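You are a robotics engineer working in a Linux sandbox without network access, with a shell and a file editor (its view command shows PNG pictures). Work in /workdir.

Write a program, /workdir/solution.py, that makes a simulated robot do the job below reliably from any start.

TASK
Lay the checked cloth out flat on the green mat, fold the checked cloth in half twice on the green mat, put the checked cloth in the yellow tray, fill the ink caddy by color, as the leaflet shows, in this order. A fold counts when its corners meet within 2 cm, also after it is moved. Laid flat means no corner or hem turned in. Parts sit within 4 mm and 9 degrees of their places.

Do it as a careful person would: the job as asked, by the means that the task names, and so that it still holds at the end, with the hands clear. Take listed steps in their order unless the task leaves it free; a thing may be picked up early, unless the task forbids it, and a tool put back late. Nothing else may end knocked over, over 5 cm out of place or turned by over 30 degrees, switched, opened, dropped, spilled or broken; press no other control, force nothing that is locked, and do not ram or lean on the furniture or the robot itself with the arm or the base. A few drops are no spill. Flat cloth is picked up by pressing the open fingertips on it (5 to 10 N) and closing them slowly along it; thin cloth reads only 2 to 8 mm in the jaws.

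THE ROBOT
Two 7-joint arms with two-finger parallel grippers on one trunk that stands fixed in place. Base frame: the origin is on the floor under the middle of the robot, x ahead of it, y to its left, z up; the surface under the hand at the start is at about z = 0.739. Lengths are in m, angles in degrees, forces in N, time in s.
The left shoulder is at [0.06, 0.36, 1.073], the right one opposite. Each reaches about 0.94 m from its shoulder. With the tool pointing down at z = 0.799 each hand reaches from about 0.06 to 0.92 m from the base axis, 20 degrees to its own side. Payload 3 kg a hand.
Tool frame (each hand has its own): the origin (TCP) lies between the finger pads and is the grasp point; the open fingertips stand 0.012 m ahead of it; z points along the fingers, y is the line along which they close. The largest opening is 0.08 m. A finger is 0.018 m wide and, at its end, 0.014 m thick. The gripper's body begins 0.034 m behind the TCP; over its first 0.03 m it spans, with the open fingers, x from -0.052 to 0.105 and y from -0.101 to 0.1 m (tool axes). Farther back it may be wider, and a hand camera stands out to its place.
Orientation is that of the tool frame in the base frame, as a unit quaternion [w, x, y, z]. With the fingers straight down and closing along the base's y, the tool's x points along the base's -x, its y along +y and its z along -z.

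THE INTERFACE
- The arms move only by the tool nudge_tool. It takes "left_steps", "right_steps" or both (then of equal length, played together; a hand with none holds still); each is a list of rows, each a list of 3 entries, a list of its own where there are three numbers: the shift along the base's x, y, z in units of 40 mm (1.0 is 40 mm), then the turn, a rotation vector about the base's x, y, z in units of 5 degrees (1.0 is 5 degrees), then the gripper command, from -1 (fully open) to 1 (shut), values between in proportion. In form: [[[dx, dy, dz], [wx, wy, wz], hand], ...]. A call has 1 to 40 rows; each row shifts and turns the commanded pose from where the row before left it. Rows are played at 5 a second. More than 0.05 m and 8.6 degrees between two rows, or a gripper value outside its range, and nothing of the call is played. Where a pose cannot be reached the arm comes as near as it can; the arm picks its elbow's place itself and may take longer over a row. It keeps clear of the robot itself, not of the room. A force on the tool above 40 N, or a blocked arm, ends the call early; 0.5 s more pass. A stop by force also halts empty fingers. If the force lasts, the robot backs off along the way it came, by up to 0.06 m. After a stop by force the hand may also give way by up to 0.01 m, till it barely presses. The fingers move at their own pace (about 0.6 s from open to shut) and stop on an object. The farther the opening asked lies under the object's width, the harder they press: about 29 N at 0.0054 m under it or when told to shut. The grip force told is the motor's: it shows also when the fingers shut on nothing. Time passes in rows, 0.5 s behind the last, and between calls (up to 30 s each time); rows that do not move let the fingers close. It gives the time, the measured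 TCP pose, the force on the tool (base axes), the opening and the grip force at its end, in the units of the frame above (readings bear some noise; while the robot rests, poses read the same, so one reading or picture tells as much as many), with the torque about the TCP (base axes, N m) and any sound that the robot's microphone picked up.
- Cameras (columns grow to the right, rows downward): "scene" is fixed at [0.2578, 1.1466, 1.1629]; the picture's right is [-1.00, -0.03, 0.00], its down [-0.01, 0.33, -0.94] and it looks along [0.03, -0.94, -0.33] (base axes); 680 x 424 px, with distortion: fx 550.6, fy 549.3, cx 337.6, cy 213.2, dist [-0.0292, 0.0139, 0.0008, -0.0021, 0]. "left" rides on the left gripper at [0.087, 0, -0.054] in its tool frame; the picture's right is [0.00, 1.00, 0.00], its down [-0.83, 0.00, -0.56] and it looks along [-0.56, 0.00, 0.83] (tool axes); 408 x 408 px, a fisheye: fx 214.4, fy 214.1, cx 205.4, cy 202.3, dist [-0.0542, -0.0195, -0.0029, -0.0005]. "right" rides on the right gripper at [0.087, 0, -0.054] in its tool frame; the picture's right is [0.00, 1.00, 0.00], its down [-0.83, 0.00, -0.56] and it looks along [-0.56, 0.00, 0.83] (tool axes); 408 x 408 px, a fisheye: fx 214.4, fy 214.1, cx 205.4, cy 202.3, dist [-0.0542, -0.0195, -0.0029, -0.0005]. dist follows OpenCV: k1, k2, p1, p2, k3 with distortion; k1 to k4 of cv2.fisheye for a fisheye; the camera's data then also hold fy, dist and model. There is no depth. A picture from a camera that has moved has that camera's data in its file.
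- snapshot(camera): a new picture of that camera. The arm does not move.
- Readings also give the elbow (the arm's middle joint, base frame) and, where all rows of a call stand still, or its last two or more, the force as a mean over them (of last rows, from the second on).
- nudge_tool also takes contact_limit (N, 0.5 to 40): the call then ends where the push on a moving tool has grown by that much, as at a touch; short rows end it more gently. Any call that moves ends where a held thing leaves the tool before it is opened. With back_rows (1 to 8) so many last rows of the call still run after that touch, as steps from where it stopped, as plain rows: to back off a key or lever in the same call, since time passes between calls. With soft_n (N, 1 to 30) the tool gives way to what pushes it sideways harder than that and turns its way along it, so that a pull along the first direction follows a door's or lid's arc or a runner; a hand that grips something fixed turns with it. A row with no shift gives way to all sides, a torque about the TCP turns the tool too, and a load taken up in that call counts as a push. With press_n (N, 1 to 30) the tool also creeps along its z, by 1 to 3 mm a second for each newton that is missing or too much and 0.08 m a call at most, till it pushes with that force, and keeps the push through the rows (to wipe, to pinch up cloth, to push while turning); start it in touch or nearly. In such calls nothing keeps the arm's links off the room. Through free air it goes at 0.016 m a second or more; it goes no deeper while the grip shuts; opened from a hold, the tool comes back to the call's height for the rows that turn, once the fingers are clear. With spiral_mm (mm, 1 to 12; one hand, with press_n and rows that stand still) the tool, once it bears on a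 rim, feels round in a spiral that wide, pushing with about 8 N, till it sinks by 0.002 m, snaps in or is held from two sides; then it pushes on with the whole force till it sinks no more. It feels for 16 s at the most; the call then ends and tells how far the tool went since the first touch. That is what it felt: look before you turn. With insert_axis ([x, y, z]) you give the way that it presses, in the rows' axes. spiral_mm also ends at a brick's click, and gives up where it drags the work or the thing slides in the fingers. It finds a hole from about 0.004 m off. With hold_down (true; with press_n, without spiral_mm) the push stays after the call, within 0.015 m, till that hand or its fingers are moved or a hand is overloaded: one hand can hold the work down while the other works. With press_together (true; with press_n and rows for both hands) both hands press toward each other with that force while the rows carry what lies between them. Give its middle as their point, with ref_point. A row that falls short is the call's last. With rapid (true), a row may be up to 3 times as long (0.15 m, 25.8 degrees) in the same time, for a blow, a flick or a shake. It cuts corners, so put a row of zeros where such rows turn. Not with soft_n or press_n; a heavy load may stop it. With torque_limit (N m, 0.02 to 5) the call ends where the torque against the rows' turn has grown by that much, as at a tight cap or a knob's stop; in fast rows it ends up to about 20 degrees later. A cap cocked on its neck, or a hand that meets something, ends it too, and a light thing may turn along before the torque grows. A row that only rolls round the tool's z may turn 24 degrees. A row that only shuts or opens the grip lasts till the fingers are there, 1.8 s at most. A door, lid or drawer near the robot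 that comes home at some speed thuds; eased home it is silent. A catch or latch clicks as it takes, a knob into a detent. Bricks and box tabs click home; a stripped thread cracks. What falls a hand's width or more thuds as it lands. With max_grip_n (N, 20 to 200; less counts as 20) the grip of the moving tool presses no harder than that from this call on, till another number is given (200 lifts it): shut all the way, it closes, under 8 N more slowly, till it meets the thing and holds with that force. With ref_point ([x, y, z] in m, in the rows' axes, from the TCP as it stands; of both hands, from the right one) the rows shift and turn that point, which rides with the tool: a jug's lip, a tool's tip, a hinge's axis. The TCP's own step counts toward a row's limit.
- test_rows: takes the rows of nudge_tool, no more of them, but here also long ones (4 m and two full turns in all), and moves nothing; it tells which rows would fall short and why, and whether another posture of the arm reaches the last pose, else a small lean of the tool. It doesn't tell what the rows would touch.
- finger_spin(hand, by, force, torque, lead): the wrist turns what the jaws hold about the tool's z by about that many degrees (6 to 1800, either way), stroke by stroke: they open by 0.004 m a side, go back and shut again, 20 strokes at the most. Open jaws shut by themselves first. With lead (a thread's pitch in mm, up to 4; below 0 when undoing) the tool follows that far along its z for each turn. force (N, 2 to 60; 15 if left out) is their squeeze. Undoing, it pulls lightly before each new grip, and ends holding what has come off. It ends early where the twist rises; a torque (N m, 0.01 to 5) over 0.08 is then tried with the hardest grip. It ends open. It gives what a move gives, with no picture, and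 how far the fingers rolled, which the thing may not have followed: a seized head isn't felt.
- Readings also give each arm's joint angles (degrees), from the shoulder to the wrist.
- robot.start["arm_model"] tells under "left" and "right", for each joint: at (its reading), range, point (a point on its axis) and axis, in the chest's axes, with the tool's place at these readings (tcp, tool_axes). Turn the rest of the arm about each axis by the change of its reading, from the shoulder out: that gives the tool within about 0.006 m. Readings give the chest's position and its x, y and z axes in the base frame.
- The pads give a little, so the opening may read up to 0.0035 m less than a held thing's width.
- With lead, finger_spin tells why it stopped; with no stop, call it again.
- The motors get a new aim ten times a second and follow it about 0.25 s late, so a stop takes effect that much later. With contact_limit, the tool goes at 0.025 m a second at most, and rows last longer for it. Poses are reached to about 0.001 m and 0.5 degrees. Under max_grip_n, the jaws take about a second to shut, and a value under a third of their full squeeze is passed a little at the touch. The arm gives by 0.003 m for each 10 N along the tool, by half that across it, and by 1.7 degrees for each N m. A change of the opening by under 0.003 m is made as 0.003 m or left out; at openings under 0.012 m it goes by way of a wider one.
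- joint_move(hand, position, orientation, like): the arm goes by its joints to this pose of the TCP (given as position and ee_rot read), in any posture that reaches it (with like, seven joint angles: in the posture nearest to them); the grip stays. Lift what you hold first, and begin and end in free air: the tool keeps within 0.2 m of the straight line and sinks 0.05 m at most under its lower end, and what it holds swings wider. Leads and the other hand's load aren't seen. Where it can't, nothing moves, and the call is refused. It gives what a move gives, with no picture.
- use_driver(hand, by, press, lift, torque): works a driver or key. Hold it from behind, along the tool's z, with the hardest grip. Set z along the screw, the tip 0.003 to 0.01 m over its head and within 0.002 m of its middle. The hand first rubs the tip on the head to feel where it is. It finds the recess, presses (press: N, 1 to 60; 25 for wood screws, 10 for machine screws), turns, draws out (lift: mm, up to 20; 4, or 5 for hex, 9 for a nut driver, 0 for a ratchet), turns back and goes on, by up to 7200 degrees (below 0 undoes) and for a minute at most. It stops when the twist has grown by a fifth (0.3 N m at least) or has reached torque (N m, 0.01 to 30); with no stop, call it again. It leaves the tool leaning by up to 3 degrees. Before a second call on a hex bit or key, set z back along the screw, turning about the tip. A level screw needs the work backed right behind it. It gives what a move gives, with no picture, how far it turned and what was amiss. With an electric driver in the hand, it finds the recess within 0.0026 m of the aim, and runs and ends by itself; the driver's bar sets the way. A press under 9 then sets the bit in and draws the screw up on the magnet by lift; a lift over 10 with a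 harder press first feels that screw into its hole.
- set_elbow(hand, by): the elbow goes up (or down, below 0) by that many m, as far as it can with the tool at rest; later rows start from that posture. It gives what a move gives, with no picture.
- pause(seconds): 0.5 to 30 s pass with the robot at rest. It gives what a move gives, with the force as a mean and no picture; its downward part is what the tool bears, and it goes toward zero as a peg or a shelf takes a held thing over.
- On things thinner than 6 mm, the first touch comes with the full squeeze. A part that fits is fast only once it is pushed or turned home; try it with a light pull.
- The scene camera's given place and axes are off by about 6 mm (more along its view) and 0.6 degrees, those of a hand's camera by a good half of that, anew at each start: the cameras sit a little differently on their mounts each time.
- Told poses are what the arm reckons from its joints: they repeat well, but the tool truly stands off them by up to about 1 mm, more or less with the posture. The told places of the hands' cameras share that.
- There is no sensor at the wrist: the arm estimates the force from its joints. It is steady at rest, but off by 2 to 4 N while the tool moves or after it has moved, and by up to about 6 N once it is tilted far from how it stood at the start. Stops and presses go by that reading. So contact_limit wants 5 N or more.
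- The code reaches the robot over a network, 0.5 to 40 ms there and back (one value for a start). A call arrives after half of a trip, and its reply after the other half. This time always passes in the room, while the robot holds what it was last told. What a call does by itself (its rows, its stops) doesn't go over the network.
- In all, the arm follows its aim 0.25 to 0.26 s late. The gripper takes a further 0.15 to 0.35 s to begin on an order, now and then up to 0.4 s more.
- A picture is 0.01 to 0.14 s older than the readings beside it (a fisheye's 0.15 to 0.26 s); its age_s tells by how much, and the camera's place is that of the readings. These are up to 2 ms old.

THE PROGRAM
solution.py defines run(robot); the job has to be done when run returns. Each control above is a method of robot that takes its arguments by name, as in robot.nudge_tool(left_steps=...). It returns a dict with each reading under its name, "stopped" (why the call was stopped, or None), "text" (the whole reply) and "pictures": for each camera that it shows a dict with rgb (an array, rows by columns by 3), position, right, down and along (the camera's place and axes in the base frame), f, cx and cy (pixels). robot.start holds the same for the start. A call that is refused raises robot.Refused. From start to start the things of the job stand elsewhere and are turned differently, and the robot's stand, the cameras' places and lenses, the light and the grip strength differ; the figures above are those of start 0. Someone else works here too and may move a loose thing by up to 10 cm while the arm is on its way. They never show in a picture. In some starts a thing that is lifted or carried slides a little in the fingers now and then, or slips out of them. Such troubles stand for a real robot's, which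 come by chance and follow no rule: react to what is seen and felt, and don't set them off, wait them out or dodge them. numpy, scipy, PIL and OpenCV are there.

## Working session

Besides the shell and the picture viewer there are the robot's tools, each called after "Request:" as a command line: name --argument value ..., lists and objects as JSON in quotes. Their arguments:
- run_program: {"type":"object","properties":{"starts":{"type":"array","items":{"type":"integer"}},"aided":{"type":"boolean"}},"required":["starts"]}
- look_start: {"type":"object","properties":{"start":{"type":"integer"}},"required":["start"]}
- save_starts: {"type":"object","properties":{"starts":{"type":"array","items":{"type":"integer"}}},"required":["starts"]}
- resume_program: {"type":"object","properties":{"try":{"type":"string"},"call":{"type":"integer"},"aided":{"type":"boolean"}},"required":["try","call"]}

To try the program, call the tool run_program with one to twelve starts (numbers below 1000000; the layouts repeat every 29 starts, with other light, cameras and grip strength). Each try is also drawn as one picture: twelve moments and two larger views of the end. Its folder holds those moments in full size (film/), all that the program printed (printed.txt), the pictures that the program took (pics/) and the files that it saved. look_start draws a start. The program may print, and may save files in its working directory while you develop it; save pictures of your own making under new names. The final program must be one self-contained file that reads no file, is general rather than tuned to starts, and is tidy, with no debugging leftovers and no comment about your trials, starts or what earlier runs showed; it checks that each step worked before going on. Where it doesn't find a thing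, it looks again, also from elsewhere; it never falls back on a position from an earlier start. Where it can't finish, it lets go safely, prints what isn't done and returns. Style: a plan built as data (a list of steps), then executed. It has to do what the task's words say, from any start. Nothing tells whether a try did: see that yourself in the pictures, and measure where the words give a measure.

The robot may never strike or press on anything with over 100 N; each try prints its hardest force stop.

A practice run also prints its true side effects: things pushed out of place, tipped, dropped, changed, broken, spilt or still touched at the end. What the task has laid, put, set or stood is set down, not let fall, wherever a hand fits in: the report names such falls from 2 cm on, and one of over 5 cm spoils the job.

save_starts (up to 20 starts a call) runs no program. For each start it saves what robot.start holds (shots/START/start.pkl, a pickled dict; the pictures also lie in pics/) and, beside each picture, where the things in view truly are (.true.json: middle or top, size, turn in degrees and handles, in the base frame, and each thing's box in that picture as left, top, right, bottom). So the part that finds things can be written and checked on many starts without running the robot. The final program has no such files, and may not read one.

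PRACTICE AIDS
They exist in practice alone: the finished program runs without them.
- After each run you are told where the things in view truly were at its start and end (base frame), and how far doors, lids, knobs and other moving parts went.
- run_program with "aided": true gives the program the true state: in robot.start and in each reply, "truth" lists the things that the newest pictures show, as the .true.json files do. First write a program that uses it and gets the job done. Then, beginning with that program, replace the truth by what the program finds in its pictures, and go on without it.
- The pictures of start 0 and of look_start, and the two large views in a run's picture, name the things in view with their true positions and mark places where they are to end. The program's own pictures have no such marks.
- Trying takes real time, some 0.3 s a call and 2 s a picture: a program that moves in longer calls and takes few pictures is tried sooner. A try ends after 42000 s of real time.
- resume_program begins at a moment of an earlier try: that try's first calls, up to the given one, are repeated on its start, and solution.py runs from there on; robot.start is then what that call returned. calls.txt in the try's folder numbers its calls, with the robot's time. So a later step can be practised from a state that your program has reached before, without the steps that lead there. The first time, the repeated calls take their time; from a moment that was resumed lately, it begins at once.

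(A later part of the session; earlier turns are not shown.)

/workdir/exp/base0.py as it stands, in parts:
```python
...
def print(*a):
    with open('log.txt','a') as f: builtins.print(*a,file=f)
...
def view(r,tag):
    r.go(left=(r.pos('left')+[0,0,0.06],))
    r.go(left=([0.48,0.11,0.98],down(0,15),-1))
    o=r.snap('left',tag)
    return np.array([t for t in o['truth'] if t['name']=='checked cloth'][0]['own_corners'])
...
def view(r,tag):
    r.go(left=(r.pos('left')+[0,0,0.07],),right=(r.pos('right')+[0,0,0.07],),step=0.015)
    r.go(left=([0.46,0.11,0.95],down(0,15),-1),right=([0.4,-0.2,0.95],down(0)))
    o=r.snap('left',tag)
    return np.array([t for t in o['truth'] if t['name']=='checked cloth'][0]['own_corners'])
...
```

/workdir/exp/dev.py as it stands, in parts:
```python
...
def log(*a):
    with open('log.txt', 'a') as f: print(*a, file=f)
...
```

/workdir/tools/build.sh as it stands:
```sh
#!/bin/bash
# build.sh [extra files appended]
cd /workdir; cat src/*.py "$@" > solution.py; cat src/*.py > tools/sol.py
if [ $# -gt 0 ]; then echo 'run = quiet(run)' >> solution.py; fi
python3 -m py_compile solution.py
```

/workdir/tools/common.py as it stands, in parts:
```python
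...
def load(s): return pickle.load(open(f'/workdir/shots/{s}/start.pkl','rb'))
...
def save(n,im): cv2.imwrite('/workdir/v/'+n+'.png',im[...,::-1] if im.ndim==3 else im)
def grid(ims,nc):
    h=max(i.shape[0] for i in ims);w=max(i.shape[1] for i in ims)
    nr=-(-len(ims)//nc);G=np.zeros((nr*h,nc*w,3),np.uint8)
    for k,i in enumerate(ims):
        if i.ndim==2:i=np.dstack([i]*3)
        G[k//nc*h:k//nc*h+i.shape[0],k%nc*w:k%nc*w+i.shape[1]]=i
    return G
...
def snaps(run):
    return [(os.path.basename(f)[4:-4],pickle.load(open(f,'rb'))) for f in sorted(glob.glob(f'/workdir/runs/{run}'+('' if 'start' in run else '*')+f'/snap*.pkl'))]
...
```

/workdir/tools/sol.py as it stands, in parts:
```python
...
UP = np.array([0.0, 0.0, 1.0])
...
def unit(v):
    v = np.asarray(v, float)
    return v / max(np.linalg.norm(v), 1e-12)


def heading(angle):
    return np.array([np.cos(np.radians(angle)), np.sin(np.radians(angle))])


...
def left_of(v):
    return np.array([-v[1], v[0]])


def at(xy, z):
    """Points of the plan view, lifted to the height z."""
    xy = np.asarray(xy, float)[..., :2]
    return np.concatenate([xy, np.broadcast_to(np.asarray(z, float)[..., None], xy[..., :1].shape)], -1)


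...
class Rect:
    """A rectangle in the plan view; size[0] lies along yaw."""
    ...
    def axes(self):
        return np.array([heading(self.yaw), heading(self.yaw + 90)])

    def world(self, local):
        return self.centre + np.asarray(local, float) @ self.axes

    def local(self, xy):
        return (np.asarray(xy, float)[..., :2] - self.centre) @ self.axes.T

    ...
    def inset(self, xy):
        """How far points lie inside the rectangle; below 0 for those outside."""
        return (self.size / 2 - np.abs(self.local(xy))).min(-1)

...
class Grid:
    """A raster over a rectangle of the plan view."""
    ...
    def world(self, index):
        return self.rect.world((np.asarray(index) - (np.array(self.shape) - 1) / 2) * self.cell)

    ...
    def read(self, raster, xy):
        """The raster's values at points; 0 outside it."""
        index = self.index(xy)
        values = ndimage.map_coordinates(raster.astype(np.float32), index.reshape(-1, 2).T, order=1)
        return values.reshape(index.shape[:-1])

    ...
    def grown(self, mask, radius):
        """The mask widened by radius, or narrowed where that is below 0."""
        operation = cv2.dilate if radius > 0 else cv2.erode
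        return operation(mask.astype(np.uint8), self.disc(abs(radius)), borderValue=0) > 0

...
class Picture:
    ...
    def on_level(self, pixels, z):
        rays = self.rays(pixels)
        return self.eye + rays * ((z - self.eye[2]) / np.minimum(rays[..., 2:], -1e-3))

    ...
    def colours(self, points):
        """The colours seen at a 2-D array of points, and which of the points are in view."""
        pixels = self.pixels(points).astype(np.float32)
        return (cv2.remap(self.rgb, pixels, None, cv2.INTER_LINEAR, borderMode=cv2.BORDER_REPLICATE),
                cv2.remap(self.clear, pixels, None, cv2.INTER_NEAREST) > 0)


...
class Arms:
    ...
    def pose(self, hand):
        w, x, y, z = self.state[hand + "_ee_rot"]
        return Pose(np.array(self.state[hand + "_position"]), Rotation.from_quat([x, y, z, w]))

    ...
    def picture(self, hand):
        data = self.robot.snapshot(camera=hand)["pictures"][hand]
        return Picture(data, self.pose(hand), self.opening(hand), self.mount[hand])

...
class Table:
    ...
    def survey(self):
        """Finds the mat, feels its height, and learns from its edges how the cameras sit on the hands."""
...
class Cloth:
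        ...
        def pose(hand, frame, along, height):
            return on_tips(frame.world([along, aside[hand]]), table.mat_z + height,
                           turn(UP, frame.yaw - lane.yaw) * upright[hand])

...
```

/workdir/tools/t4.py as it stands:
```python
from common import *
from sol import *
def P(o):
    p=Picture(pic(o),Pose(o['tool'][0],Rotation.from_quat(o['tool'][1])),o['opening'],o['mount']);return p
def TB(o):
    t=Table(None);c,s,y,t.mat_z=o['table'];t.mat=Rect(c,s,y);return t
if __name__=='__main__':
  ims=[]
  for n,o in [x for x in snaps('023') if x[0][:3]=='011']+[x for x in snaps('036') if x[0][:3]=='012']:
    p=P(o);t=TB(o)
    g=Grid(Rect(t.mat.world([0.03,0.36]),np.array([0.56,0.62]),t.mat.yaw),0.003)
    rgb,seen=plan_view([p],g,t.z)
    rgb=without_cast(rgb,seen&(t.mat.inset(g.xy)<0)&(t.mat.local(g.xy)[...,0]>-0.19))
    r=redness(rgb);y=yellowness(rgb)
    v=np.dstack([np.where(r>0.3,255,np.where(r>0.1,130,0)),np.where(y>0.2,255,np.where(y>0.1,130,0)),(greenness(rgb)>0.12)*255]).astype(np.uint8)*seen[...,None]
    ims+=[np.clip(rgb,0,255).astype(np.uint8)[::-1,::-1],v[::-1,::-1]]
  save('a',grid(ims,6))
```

View /workdir/v/a.png

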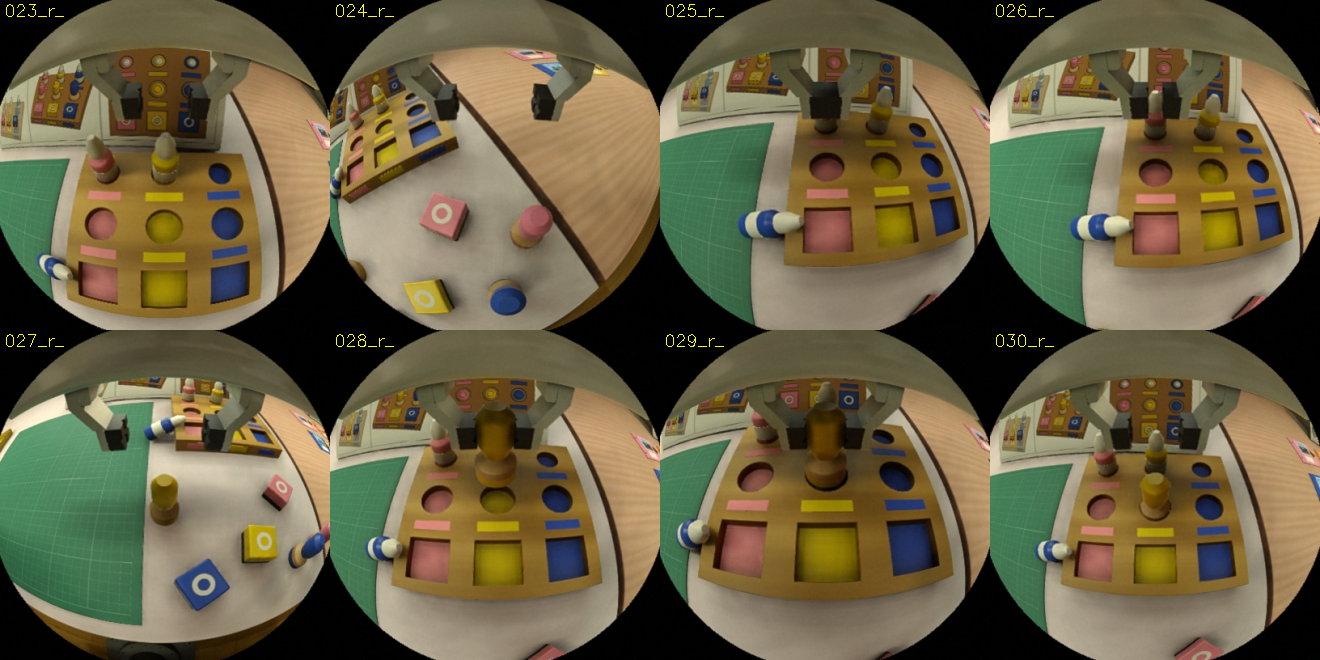

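```bash
cd /workdir/tools && cat > c3.py <<'E'
from t4 import *
def TR(o): return {t['name']:t for t in o.get('truth') or []}
PR={'ink refill':[(0,.011),(.009,.011),(.024,.011),(.034,.011),(.037,.007),(.05,.007),(.06,.003)],'dauber':[(0,.014),(.005,.014),(.018,.014),(.018,.007),(.03,.007),(.03,.011),(.048,.011),(.052,.008)]}
ims=[]
for run,k,name in (('062_start8','017','pink ink refill'),('062_start8','023','blue ink refill'),('062_start8','024','blue ink refill'),('062_start8','026','pink dauber'),('062_start8','027','pink dauber'),('062_start8','032','blue dauber'),('062_start8','033','blue dauber'),('062_start8','035','pink ink cube'),('062_start8','036','pink ink cube'),('062_start20','035','blue dauber')):
  o=[o for n,o in snaps(run) if n[:3]==k][0];p=P(o);T=TR(o).get(name)
  c=np.array(T['centre']);v=unit(c-p.eye);ex=unit(np.cross(v,UP))
  a=np.arange(-0.024,0.024,0.0002);b=np.arange(0.05,-0.05,-0.0002)
  rgb,_=p.colours(c+a[None,:,None]*ex+b[:,None,None]*UP);im=np.clip((rgb/np.percentile(rgb,99.5))**0.7*250,0,255).astype(np.uint8).copy()
  for z in np.arange(0,0.061,0.01):
    y=int((0.05-(z-T['size'][2]/2))/0.0002);im[max(y,0),:12]=(255,0,0);im[max(y,0),-12:]=(255,0,0)
  ims.append(im)
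save('a',grid(ims,5))
E
python3 c3.py
```

```text
(no output)
```

View /workdir/v/a.png

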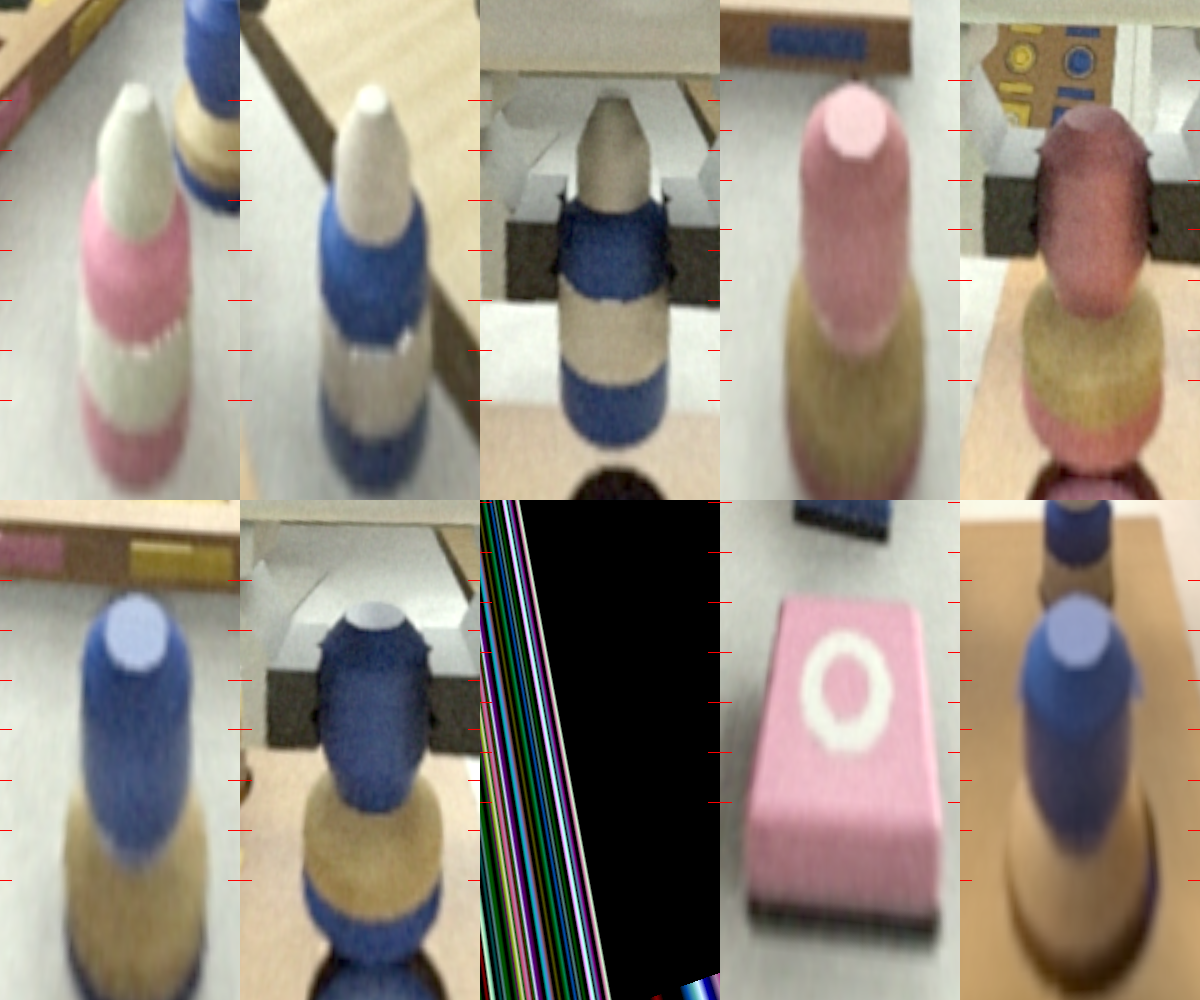

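```bash
cd /workdir/tools && cat > c4.py <<'E'
from t4 import *
L=pickle.load(open('../exp/layouts.pkl','rb'))
seen={}
for d in sorted(glob.glob('/workdir/runs/0[2-9]*')):
  st=int(d.split('start')[-1])
  fs=glob.glob(d+'/snap00[3-9]_r_*survey.pkl')+glob.glob(d+'/snap01[0-4]_r_*.pkl')
  if len(fs)>=4: seen[st]=fs
P0=np.full((600,900,3),255,np.uint8)
def pl(c,col):
  l=np.log(c+8);u,v=l[0]-l[1],l[2]-l[1]
  cv2.circle(P0,(int(560+v*200),int(300-u*300)),3,col,-1)
for st,fs in sorted(seen.items()):
  best=None
  for f in fs:
    o=pickle.load(open(f,'rb'));c,s,y,z,mo=pickle.load(open(f'/workdir/exp/cal_{st}.pkl','rb'));o['mount']=mo['right'];p=P(o);mat=Rect(c,s,y)
    cad=Rect(mat.world([0.097,-0.325]),np.array([0.158,0.17]),y)
    pts=at(cad.world([[[x,yy] for x in (0.0305,-0.0225)] for yy in (0.054,0,-0.054,0.027,0.103)]),z+0.02)
    rgb,ok=p.colours(pts);d=np.linalg.norm(p.eye-pts.mean((0,1)))
    if ok.all() and (best is None or d<best[0]): best=(d,rgb.mean(1))
  if best is None: continue
  d,c=best;w=c[4]
  print(st,'%.2f'%d,w.astype(int),*[(x/w*100).astype(int) for x in c[:4]])
E
python3 c4.py
```

```text
0 0.15 [126 131 116] [129  79 104] [116  89  24] [16 34 70] [90 65 50]
1 0.39 [65 53 38] [270 200 289] [289 282 109] [103 137 279] [205 175 131]
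2 0.44 [127 125 106] [173 112 123] [173 143  47] [ 65  72 108] [132  99  60]
5 0.39 [43 33 21] [414 317 515] [440 437 163] [140 203 422] [313 270 222]
7 0.42 [114 121 120] [178 117 133] [181 153  50] [ 57  72 126] [133 102  67]
8 0.15 [54 73 58] [309 154 220] [291 189  81] [ 57  74 170] [218 128 110]
11 0.11 [66 99 70] [211 107 111] [158  86  43] [82 52 97] [164  86  70]
12 0.38 [64 53 31] [340 279 546] [349 378 180] [117 181 542] [251 245 251]
13 0.15 [123 141 111] [143  91 106] [128 106  41] [ 41  50 101] [102  77  58]
15 0.43 [118 114 105] [152  99 114] [146 128  27] [ 45  52 103] [109  84  45]
20 0.15 [227 211 188] [112  76  88] [103  93  22] [25 41 90] [84 66 42]
21 0.13 [116 121  92] [143  82  99] [128 104  39] [ 42  47 101] [92 64 45]
25 0.14 [74 86 63] [236 122 139] [215 161  12] [ 84  94 220] [162 103  51]
28 0.43 [153 147 135] [156 106 122] [160 138  51] [ 52  66 110] [116  91  62]
30 0.40 [112 100  88] [214 157 216] [221 207  79] [ 64 100 198] [155 132 103]
```

```bash
cd /workdir && cat > src/70_parts.py <<'E'


# ---------------------------------------------------------------- seeing the caddy and its parts

COLOURS = ("pink", "yellow", "blue")
OWN, WHITE, WOOD, GREEN, DARK = -1, 3, 4, 5, 6
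USUAL_PAINTS = np.array([[200, 125, 150], [180, 150, 30], [40, 60, 130], [160, 160, 160], [135, 100, 68],
                         [55, 110, 75]], np.float32)
CADDY_SIZE = np.array([0.158, 0.17])
CADDY_HEIGHT = 0.022
POCKET_DEPTH = 0.009
COLUMNS = (0.054, 0.0, -0.054)
BAR_ROWS = (0.0305, -0.0225)
BAR_SIZE = np.array([0.008, 0.032])


def chroma(rgb):
    red, green, blue = np.moveaxis(np.log(rgb + 8), -1, 0)
    return np.stack([2 * (red - green), blue - green], -1)


def scatter(count):
    """Points spread evenly over the unit square."""
    steps = np.arange(count) + 0.5
    return np.stack([steps / count, steps * (np.sqrt(5) - 1) / 2 % 1], -1)


class Kind:
    """A part's shape. Its profile runs from the foot up: height, half width, and the paint up to there."""
    SAMPLES = 2400

    def __init__(self, name, row, grip, profile, square=False):
        self.name, self.row, self.grip, self.square = name, row, grip, square
        self.levels, self.halves, paints = np.array(profile).T
        self.height, self.width = self.levels.max(), 2 * self.halves.max()
        rise, flare = np.diff(self.levels), np.diff(self.halves)
        slant = np.hypot(rise, flare)
        runs = np.r_[0, np.cumsum(slant)]
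        fine = np.linspace(0, runs[-1], 2000)
        covered = np.cumsum(np.interp(fine, runs, self.halves)) * fine[1] * (8 if square else 2 * np.pi)
        share, around = scatter(self.SAMPLES).T
        run = np.interp(share * covered[-1], covered, fine)
        band = np.searchsorted(runs, run) - 1
        outward = rim = heading(360 * around).T
        if square:
            outward = heading(90 * np.floor(4 * around)).T
            rim = outward + left_of(outward.T).T * (4 * around % 1 * 2 - 1)[:, None]
        self.points = at(rim * np.interp(run, runs, self.halves)[:, None], np.interp(run, runs, self.levels))
        self.normals = at(outward * (rise / slant)[band, None], -(flare / slant)[band])
        self.paints = paints[band + 1].astype(int)
        self.area = covered[-1]
        if square:
            self.paints[(self.normals[:, 2] > 0.99) & (np.abs(np.hypot(*self.points[:, :2].T) - 0.0068) < 0.002)] = WHITE

    def half_width(self, local):
        x, y = local[..., 0], local[..., 1]
        return np.maximum(np.abs(x), np.abs(y)) if self.square else np.hypot(x, y)

    def contains(self, local):
        return self.half_width(local) < np.interp(local[..., 2], self.levels, self.halves, 0, 0) - 0.0003


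REFILL = Kind("refill", row=0.054, grip=0.031, profile=[
    (0, 0, OWN), (0, 0.011, OWN), (0.011, 0.011, OWN), (0.026, 0.011, WHITE), (0.035, 0.011, OWN),
    (0.040, 0.007, OWN), (0.050, 0.007, WHITE), (0.060, 0.003, WHITE), (0.060, 0, WHITE)])
DAUBER = Kind("dauber", row=0.004, grip=0.038, profile=[
    (0, 0, OWN), (0, 0.014, OWN), (0.007, 0.014, OWN), (0.014, 0.014, WOOD), (0.020, 0.0075, WOOD),
    (0.036, 0.011, OWN), (0.046, 0.011, OWN), (0.052, 0.006, OWN), (0.052, 0, OWN)])
CUBE = Kind("cube", row=-0.051, grip=0.024, square=True, profile=[
    (0, 0, DARK), (0, 0.0165, DARK), (0.006, 0.0165, DARK), (0.021, 0.0165, OWN), (0.021, 0, OWN)])
KINDS = (REFILL, DAUBER, CUBE)


@dataclass(eq=False)
class Part:
    """The pose is that of the part's foot; None while its place is unknown."""
    kind: Kind
    colour: int
    pose: Pose = None

    @property
    def name(self):
        return f"{COLOURS[self.colour]} {self.kind.name}"

    @property
    def pocket(self):
        return np.array([self.kind.row, COLUMNS[self.colour]])

    @property
    def tilt(self):
        return np.degrees(np.arccos(np.clip(self.pose.r.apply(UP)[2], -1, 1)))

    def point(self, height):
        return self.pose.p + self.pose.r.apply(UP * height)

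    def surface(self):
        return self.pose.p + self.pose.r.apply(self.kind.points[::7])


def caddy_paints(local):
    """The paints of the empty caddy's top, at points in its own axes."""
    paints = np.where((np.abs(local) < CADDY_SIZE / 2).all(-1), WOOD, WHITE)
    for colour, column in enumerate(COLUMNS):
        for row in BAR_ROWS:
            paints[(np.abs(local - [row, column]) < BAR_SIZE / 2).all(-1)] = colour
        for kind in KINDS:
            paints[kind.half_width(local - [kind.row, column]) < kind.width / 2 + 0.001] = colour
    return paints


def rough_caddy(table, picture):
    """The caddy's place from its pattern, with the shades that the paints have in this light; None if it isn't seen."""
    grid = Grid(Rect(picture.eye[:2], np.full(2, 0.6), table.mat.yaw), 0.003)
    rgb, seen = picture.colours(at(grid.xy, table.z + CADDY_HEIGHT))
    shades = chroma(rgb)
    shades[~seen] = np.median(shades[seen], 0)
    best, caddy = 0.6, None
    for yaw in table.mat.yaw + np.arange(-180, 180, 3):
        patch = Grid(Rect(np.zeros(2), np.full(2, 0.201), table.mat.yaw - yaw), grid.cell)
        match = cv2.matchTemplate(shades, chroma(USUAL_PAINTS)[caddy_paints(patch.xy)], cv2.TM_CCOEFF_NORMED)
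        if match.max() > best:
            corner = np.array(np.unravel_index(match.argmax(), match.shape))
            best, caddy = match.max(), Rect(grid.world(corner + (patch.shape[0] - 1) / 2), CADDY_SIZE, yaw)
    if caddy is None:
        return None
    paints = np.where(table.mat.inset(grid.xy) > -0.01, GREEN, caddy_paints(caddy.local(grid.xy)))
    near = seen & (caddy.inset(grid.xy) > -0.02)
    palette = chroma(USUAL_PAINTS)
    cast = np.median(shades[near & (paints == WHITE)], 0)
    palette += cast
    for paint in range(GREEN):
        palette[paint] = np.median(shades[grid.grown(near & (paints == paint), -0.003)], 0)
    rough_caddy.best = best
    return caddy, palette


def climb(score, count, step):
    """The count numbers near zero that give the highest score."""
    simplex = np.vstack([np.zeros(count), step * np.eye(count)])
    return minimize(lambda v: -score(v), simplex[0], method="Nelder-Mead",
                    options={"initial_simplex": simplex, "xatol": 0.05 * step, "fatol": np.inf}).x


class View:
    """A picture read as paints: for each pixel, how much it looks like each of them."""

    def __init__(self, picture, palette):
        self.picture = picture
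        rgb = cv2.GaussianBlur(picture.rgb, (0, 0), 0.7)
        distances = ((chroma(rgb) - palette[:, None, None]) ** 2).sum(-1)
        looks = np.exp((distances.min(0) - distances) / 0.18)
        dark = np.clip(2.5 - 12 * rgb.max(-1) / np.percentile(rgb[picture.clear > 0], 85), 0, 1)
        self.looks = np.concatenate([looks / looks.sum(0) * (1 - dark), dark[None]]) * picture.clear
        self.gains = None

    def expect(self, paints, others):
        """Sets what each paint would explain beyond the expected ones, leaving out what other parts cover."""
        free = np.ones(self.looks.shape[1:], np.uint8)
        for part in others:
            cv2.fillConvexPoly(free, cv2.convexHull(np.round(self.picture.pixels(part.surface())).astype(np.int32)), 0)
        expected = np.take_along_axis(self.looks, np.broadcast_to(paints, free.shape)[None], 0)
        self.gains = ndimage.gaussian_filter((self.looks - expected) * cv2.erode(free, None, iterations=2), (0, 1, 1))
        return self

    def expect_bare(self, table, caddy, others):
        pixels = np.stack(np.indices(self.looks.shape[1:])[::-1], -1)
        paints = caddy_paints(caddy.local(self.picture.on_level(pixels, table.z + CADDY_HEIGHT)))
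        ground = self.picture.on_level(pixels, table.z)
        paints[(paints == WHITE) & (caddy.inset(ground) > 0)] = WOOD
        paints[(paints == WHITE) & (table.mat.inset(ground) > 0)] = GREEN
        return self.expect(paints, others)

    def gain(self, points, paints):
        columns, rows = self.picture.pixels(points).T
        return ndimage.map_coordinates(self.gains, [paints, rows, columns], order=1)

    def evidence(self, part, pose, stride=1):
        """The solid angle of the picture that the part explains at this pose, and the one that it covers."""
        kind = part.kind
        points, paints = kind.points[::stride], kind.paints[::stride]
        rays = pose.r.inv().apply(self.picture.eye - pose.p) - points
        ranges = np.linalg.norm(rays, axis=1)
        shares = (rays * kind.normals[::stride]).sum(1) / ranges ** 3 * kind.area / len(points)
        shown = shares > 0
        steps = np.array([0.003, 0.008, 0.014, 0.022, 0.032])[:, None, None]
        shown[shown] = ~kind.contains(points[shown] + steps * rays[shown] / ranges[shown, None]).any(0)
        gains = self.gain(pose.p + pose.r.apply(points[shown]), np.where(paints == OWN, part.colour, paints)[shown])
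        return np.array([gains @ shares[shown], shares[shown].sum()])


def fit_caddy(view, caddy, z):
    """The caddy's place, fitted to its coloured bars."""
    spots = (scatter(300) - 0.5) * BAR_SIZE
    bars = np.concatenate([spots + [row, column] for column in COLUMNS for row in BAR_ROWS])
    paints = caddy_paints(bars)

    def moved(v):
        return Rect(caddy.centre + v[:2] / 1000, CADDY_SIZE, caddy.yaw + v[2])

    fitted = moved(climb(lambda v: view.gain(at(moved(v).world(bars), z), paints).mean(), 3, 1.5))
    return fitted, view.gain(at(fitted.world(bars), z), paints).mean()
E
tools/build.sh; cd tools; cat > c5.py <<'E'
from t4 import *
import time
np.set_printoptions(precision=2,suppress=True,linewidth=200)
def TR(o): return {t['name']:t for t in o.get('truth') or []}
SHOW=np.array([[255,120,180],[240,220,0],[30,70,240],[255,255,255],[160,100,50],[40,160,80],[0,0,0]])
if __name__=='__main__':
 ims=[]
 for st in (0,8,11,20,21,25):
  S=snaps('062_start%d'%st)
  for n,o in S[10:14]:
    p=P(o);t=TB(o);c=TR(o)['oak ink caddy'];t0=time.time()
    r=rough_caddy(t,p)
    if r is None: print(st,n,'none');continue
    cad,pal=r
    v=View(p,pal).expect(WOOD,[])
    f,sc=max([fit_caddy(v,cad,t.z+0.022)],key=lambda x:x[1])
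    print(st,n[:3],'%.2f'%rough_caddy.best,(f.centre-c['centre'][:2])*1000,'%.2f %.2f'%(f.yaw-t.mat.yaw,sc),'%.1fs'%(time.time()-t0),*([(pal-pal[3]).ravel()] if n[:3]=='011' else []))
    if n[:3]=='011': pal0=pal
  for k in (15,):
    p=P(S[k][1]);v=View(p,pal0);ims+=[p.rgb.astype(np.uint8)[::-1,::-1][100:400,50:350],np.einsum('kij,kc->ijc',v.looks,SHOW).astype(np.uint8)[::-1,::-1][100:400,50:350]]
 save('a',grid(ims,4))
E
python3 c5.py
```

```text
0 011 0.89 [ 0.97 -0.78] -0.16 0.57 0.5s [ 0.89  0.25  0.41 -0.93 -0.74  0.52  0.    0.    0.52 -0.29 -1.25 -0.35]
0 012 0.86 [0.98 0.12] -0.08 0.66 0.4s
0 013 0.89 [2.04 0.16] -0.07 0.70 0.4s
0 014 0.76 [ 1.41 -1.21] -0.09 0.72 0.4s
8 011 0.94 [ 0.46 -1.27] -0.21 0.49 0.4s [ 0.82  0.18  0.3  -0.8  -0.59  0.52  0.    0.    0.41 -0.27 -1.25 -0.35]
8 012 0.89 [-0.64 -3.2 ] -0.13 0.58 0.4s
8 013 0.90 [ 2.85 -0.11] -0.19 0.62 0.4s
8 014 0.79 [ 1.18 -3.21] -0.11 0.69 0.4s
11 011 0.90 [ 2.3  -0.77] -0.45 0.44 0.4s [ 0.62  0.07  0.14 -0.85 -0.49  0.59  0.    0.    0.27 -0.32 -1.25 -0.35]
11 012 0.87 [ 0.43 -2.78] -0.50 0.56 0.4s
11 013 0.85 [1.85 2.48] -0.38 0.54 0.4s
11 014 0.76 [ 2.93 -1.16] -0.31 0.61 0.4s
20 011 0.94 [0.04 0.35] 0.09 0.50 0.4s [ 0.83  0.15  0.24 -1.27 -0.64  0.68  0.    0.    0.4  -0.37 -1.25 -0.35]
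20 012 0.91 [ 1.57 -0.64] -0.02 0.64 0.4s
20 013 0.90 [1.61 0.17] -0.18 0.69 0.4s
20 014 0.74 [0.31 0.35] 0.02 0.69 0.4s
21 011 0.89 [0.94 0.99] 0.15 0.50 0.4s [ 0.86  0.13  0.29 -1.01 -0.45  0.61  0.    0.    0.42 -0.34 -1.25 -0.35]
21 012 0.88 [ 2.92 -1.12] -0.25 0.67 0.4s
21 013 0.93 [0.1  1.12] -0.05 0.69 0.4s
21 014 0.82 [3.52 1.23] -0.01 0.54 0.4s
25 011 0.85 [ 2.21 -0.65] -0.17 0.63 0.4s [ 0.79  0.03  0.12 -1.77 -0.65  0.65  0.    0.    0.33 -0.63 -1.26 -0.35]
25 012 0.80 [ 0.11 -1.59] -0.11 0.63 0.4s
25 013 0.81 [1.31 2.22] -0.08 0.62 0.5s
25 014 0.65 [ 2.38 -0.66] -0.07 0.65 0.4s
```

View /workdir/v/a.png

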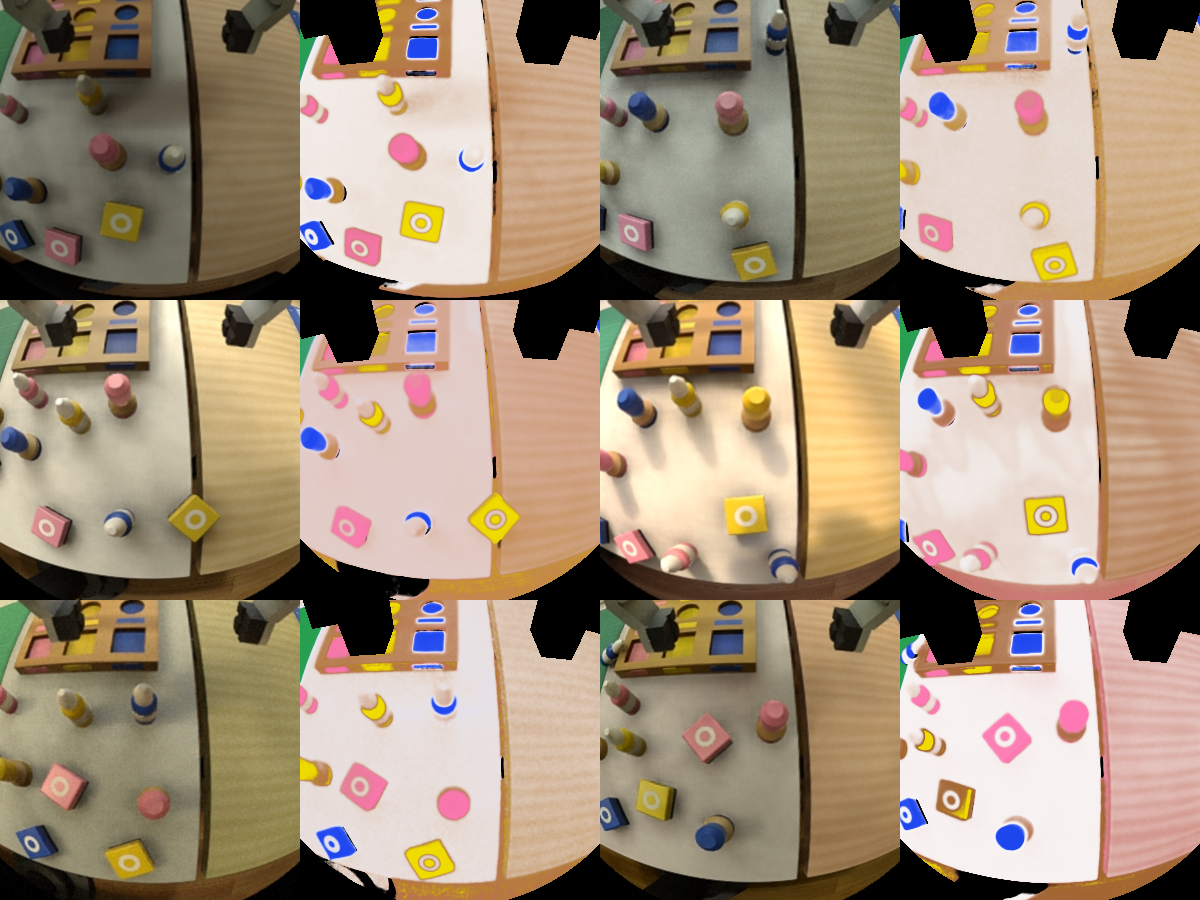

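```bash
cd /workdir && python3 - <<'E'
import re
s=open('src/70_parts.py').read()
s=s.replace('''def chroma(rgb):
    red, green, blue = np.moveaxis(np.log(rgb + 8), -1, 0)
    return np.stack([2 * (red - green), blue - green], -1)
''','''def chroma(rgb):
    """A colour's hue as a direction and its strength as a length."""
    red, green, blue = np.moveaxis(rgb, -1, 0)
    return np.stack([1.5 * (red - green), blue - green], -1) / (rgb.max(-1, keepdims=True) + 8)
''')
s=s.replace('''    palette = chroma(USUAL_PAINTS)
    cast = np.median(shades[near & (paints == WHITE)], 0)
    palette += cast
    for paint in range(GREEN):
        palette[paint] = np.median(shades[grid.grown(near & (paints == paint), -0.003)], 0)
    rough_caddy.best = best
    return caddy, palette
''','''    palette = np.array([np.median(rgb[grid.grown(near & (paints == paint), -0.003)], 0) for paint in range(GREEN)])
    rough_caddy.best = best
    return caddy, np.vstack([palette, USUAL_PAINTS[GREEN] * palette[WHITE] / USUAL_PAINTS[WHITE]])
''')
s=s.replace('''        rgb = cv2.GaussianBlur(picture.rgb, (0, 0), 0.7)
        distances = ((chroma(rgb) - palette[:, None, None]) ** 2).sum(-1)
        looks = np.exp((distances.min(0) - distances) / 0.18)
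''','''        balance = palette[WHITE].mean() / palette[WHITE]
        rgb = cv2.GaussianBlur(picture.rgb, (0, 0), 0.7) * balance
        shades, pure = chroma(rgb), chroma(palette * balance)[:, None, None]
        strength = np.clip((shades * pure).sum(-1) / ((pure ** 2).sum(-1) + 1e-6), 0.6, 1.4)
        distances = ((shades - strength[..., None] * pure) ** 2).sum(-1)
        looks = np.exp((distances.min(0) - distances) / 0.025)
''')
open('src/70_parts.py','w').write(s)
E
tools/build.sh; cd tools; python3 c5.py | cut -c1-50 | head -8
```

```text
0 011 0.89 [ 0.93 -0.77] -0.11 0.79 0.5s [ -3.32 -
0 012 0.87 [0.98 0.22] -0.12 0.85 0.5s
0 013 0.90 [2.06 0.19] -0.07 0.85 0.5s
0 014 0.75 [ 1.38 -1.14] -0.05 0.88 0.5s
8 011 0.95 [ 0.41 -1.21] -0.19 0.78 0.5s [  5.09 -
8 012 0.91 [-0.68 -3.1 ] -0.14 0.82 0.5s
8 013 0.91 [ 2.83 -0.11] -0.22 0.86 0.5s
8 014 0.79 [ 1.18 -3.18] -0.10 0.88 0.5s
```

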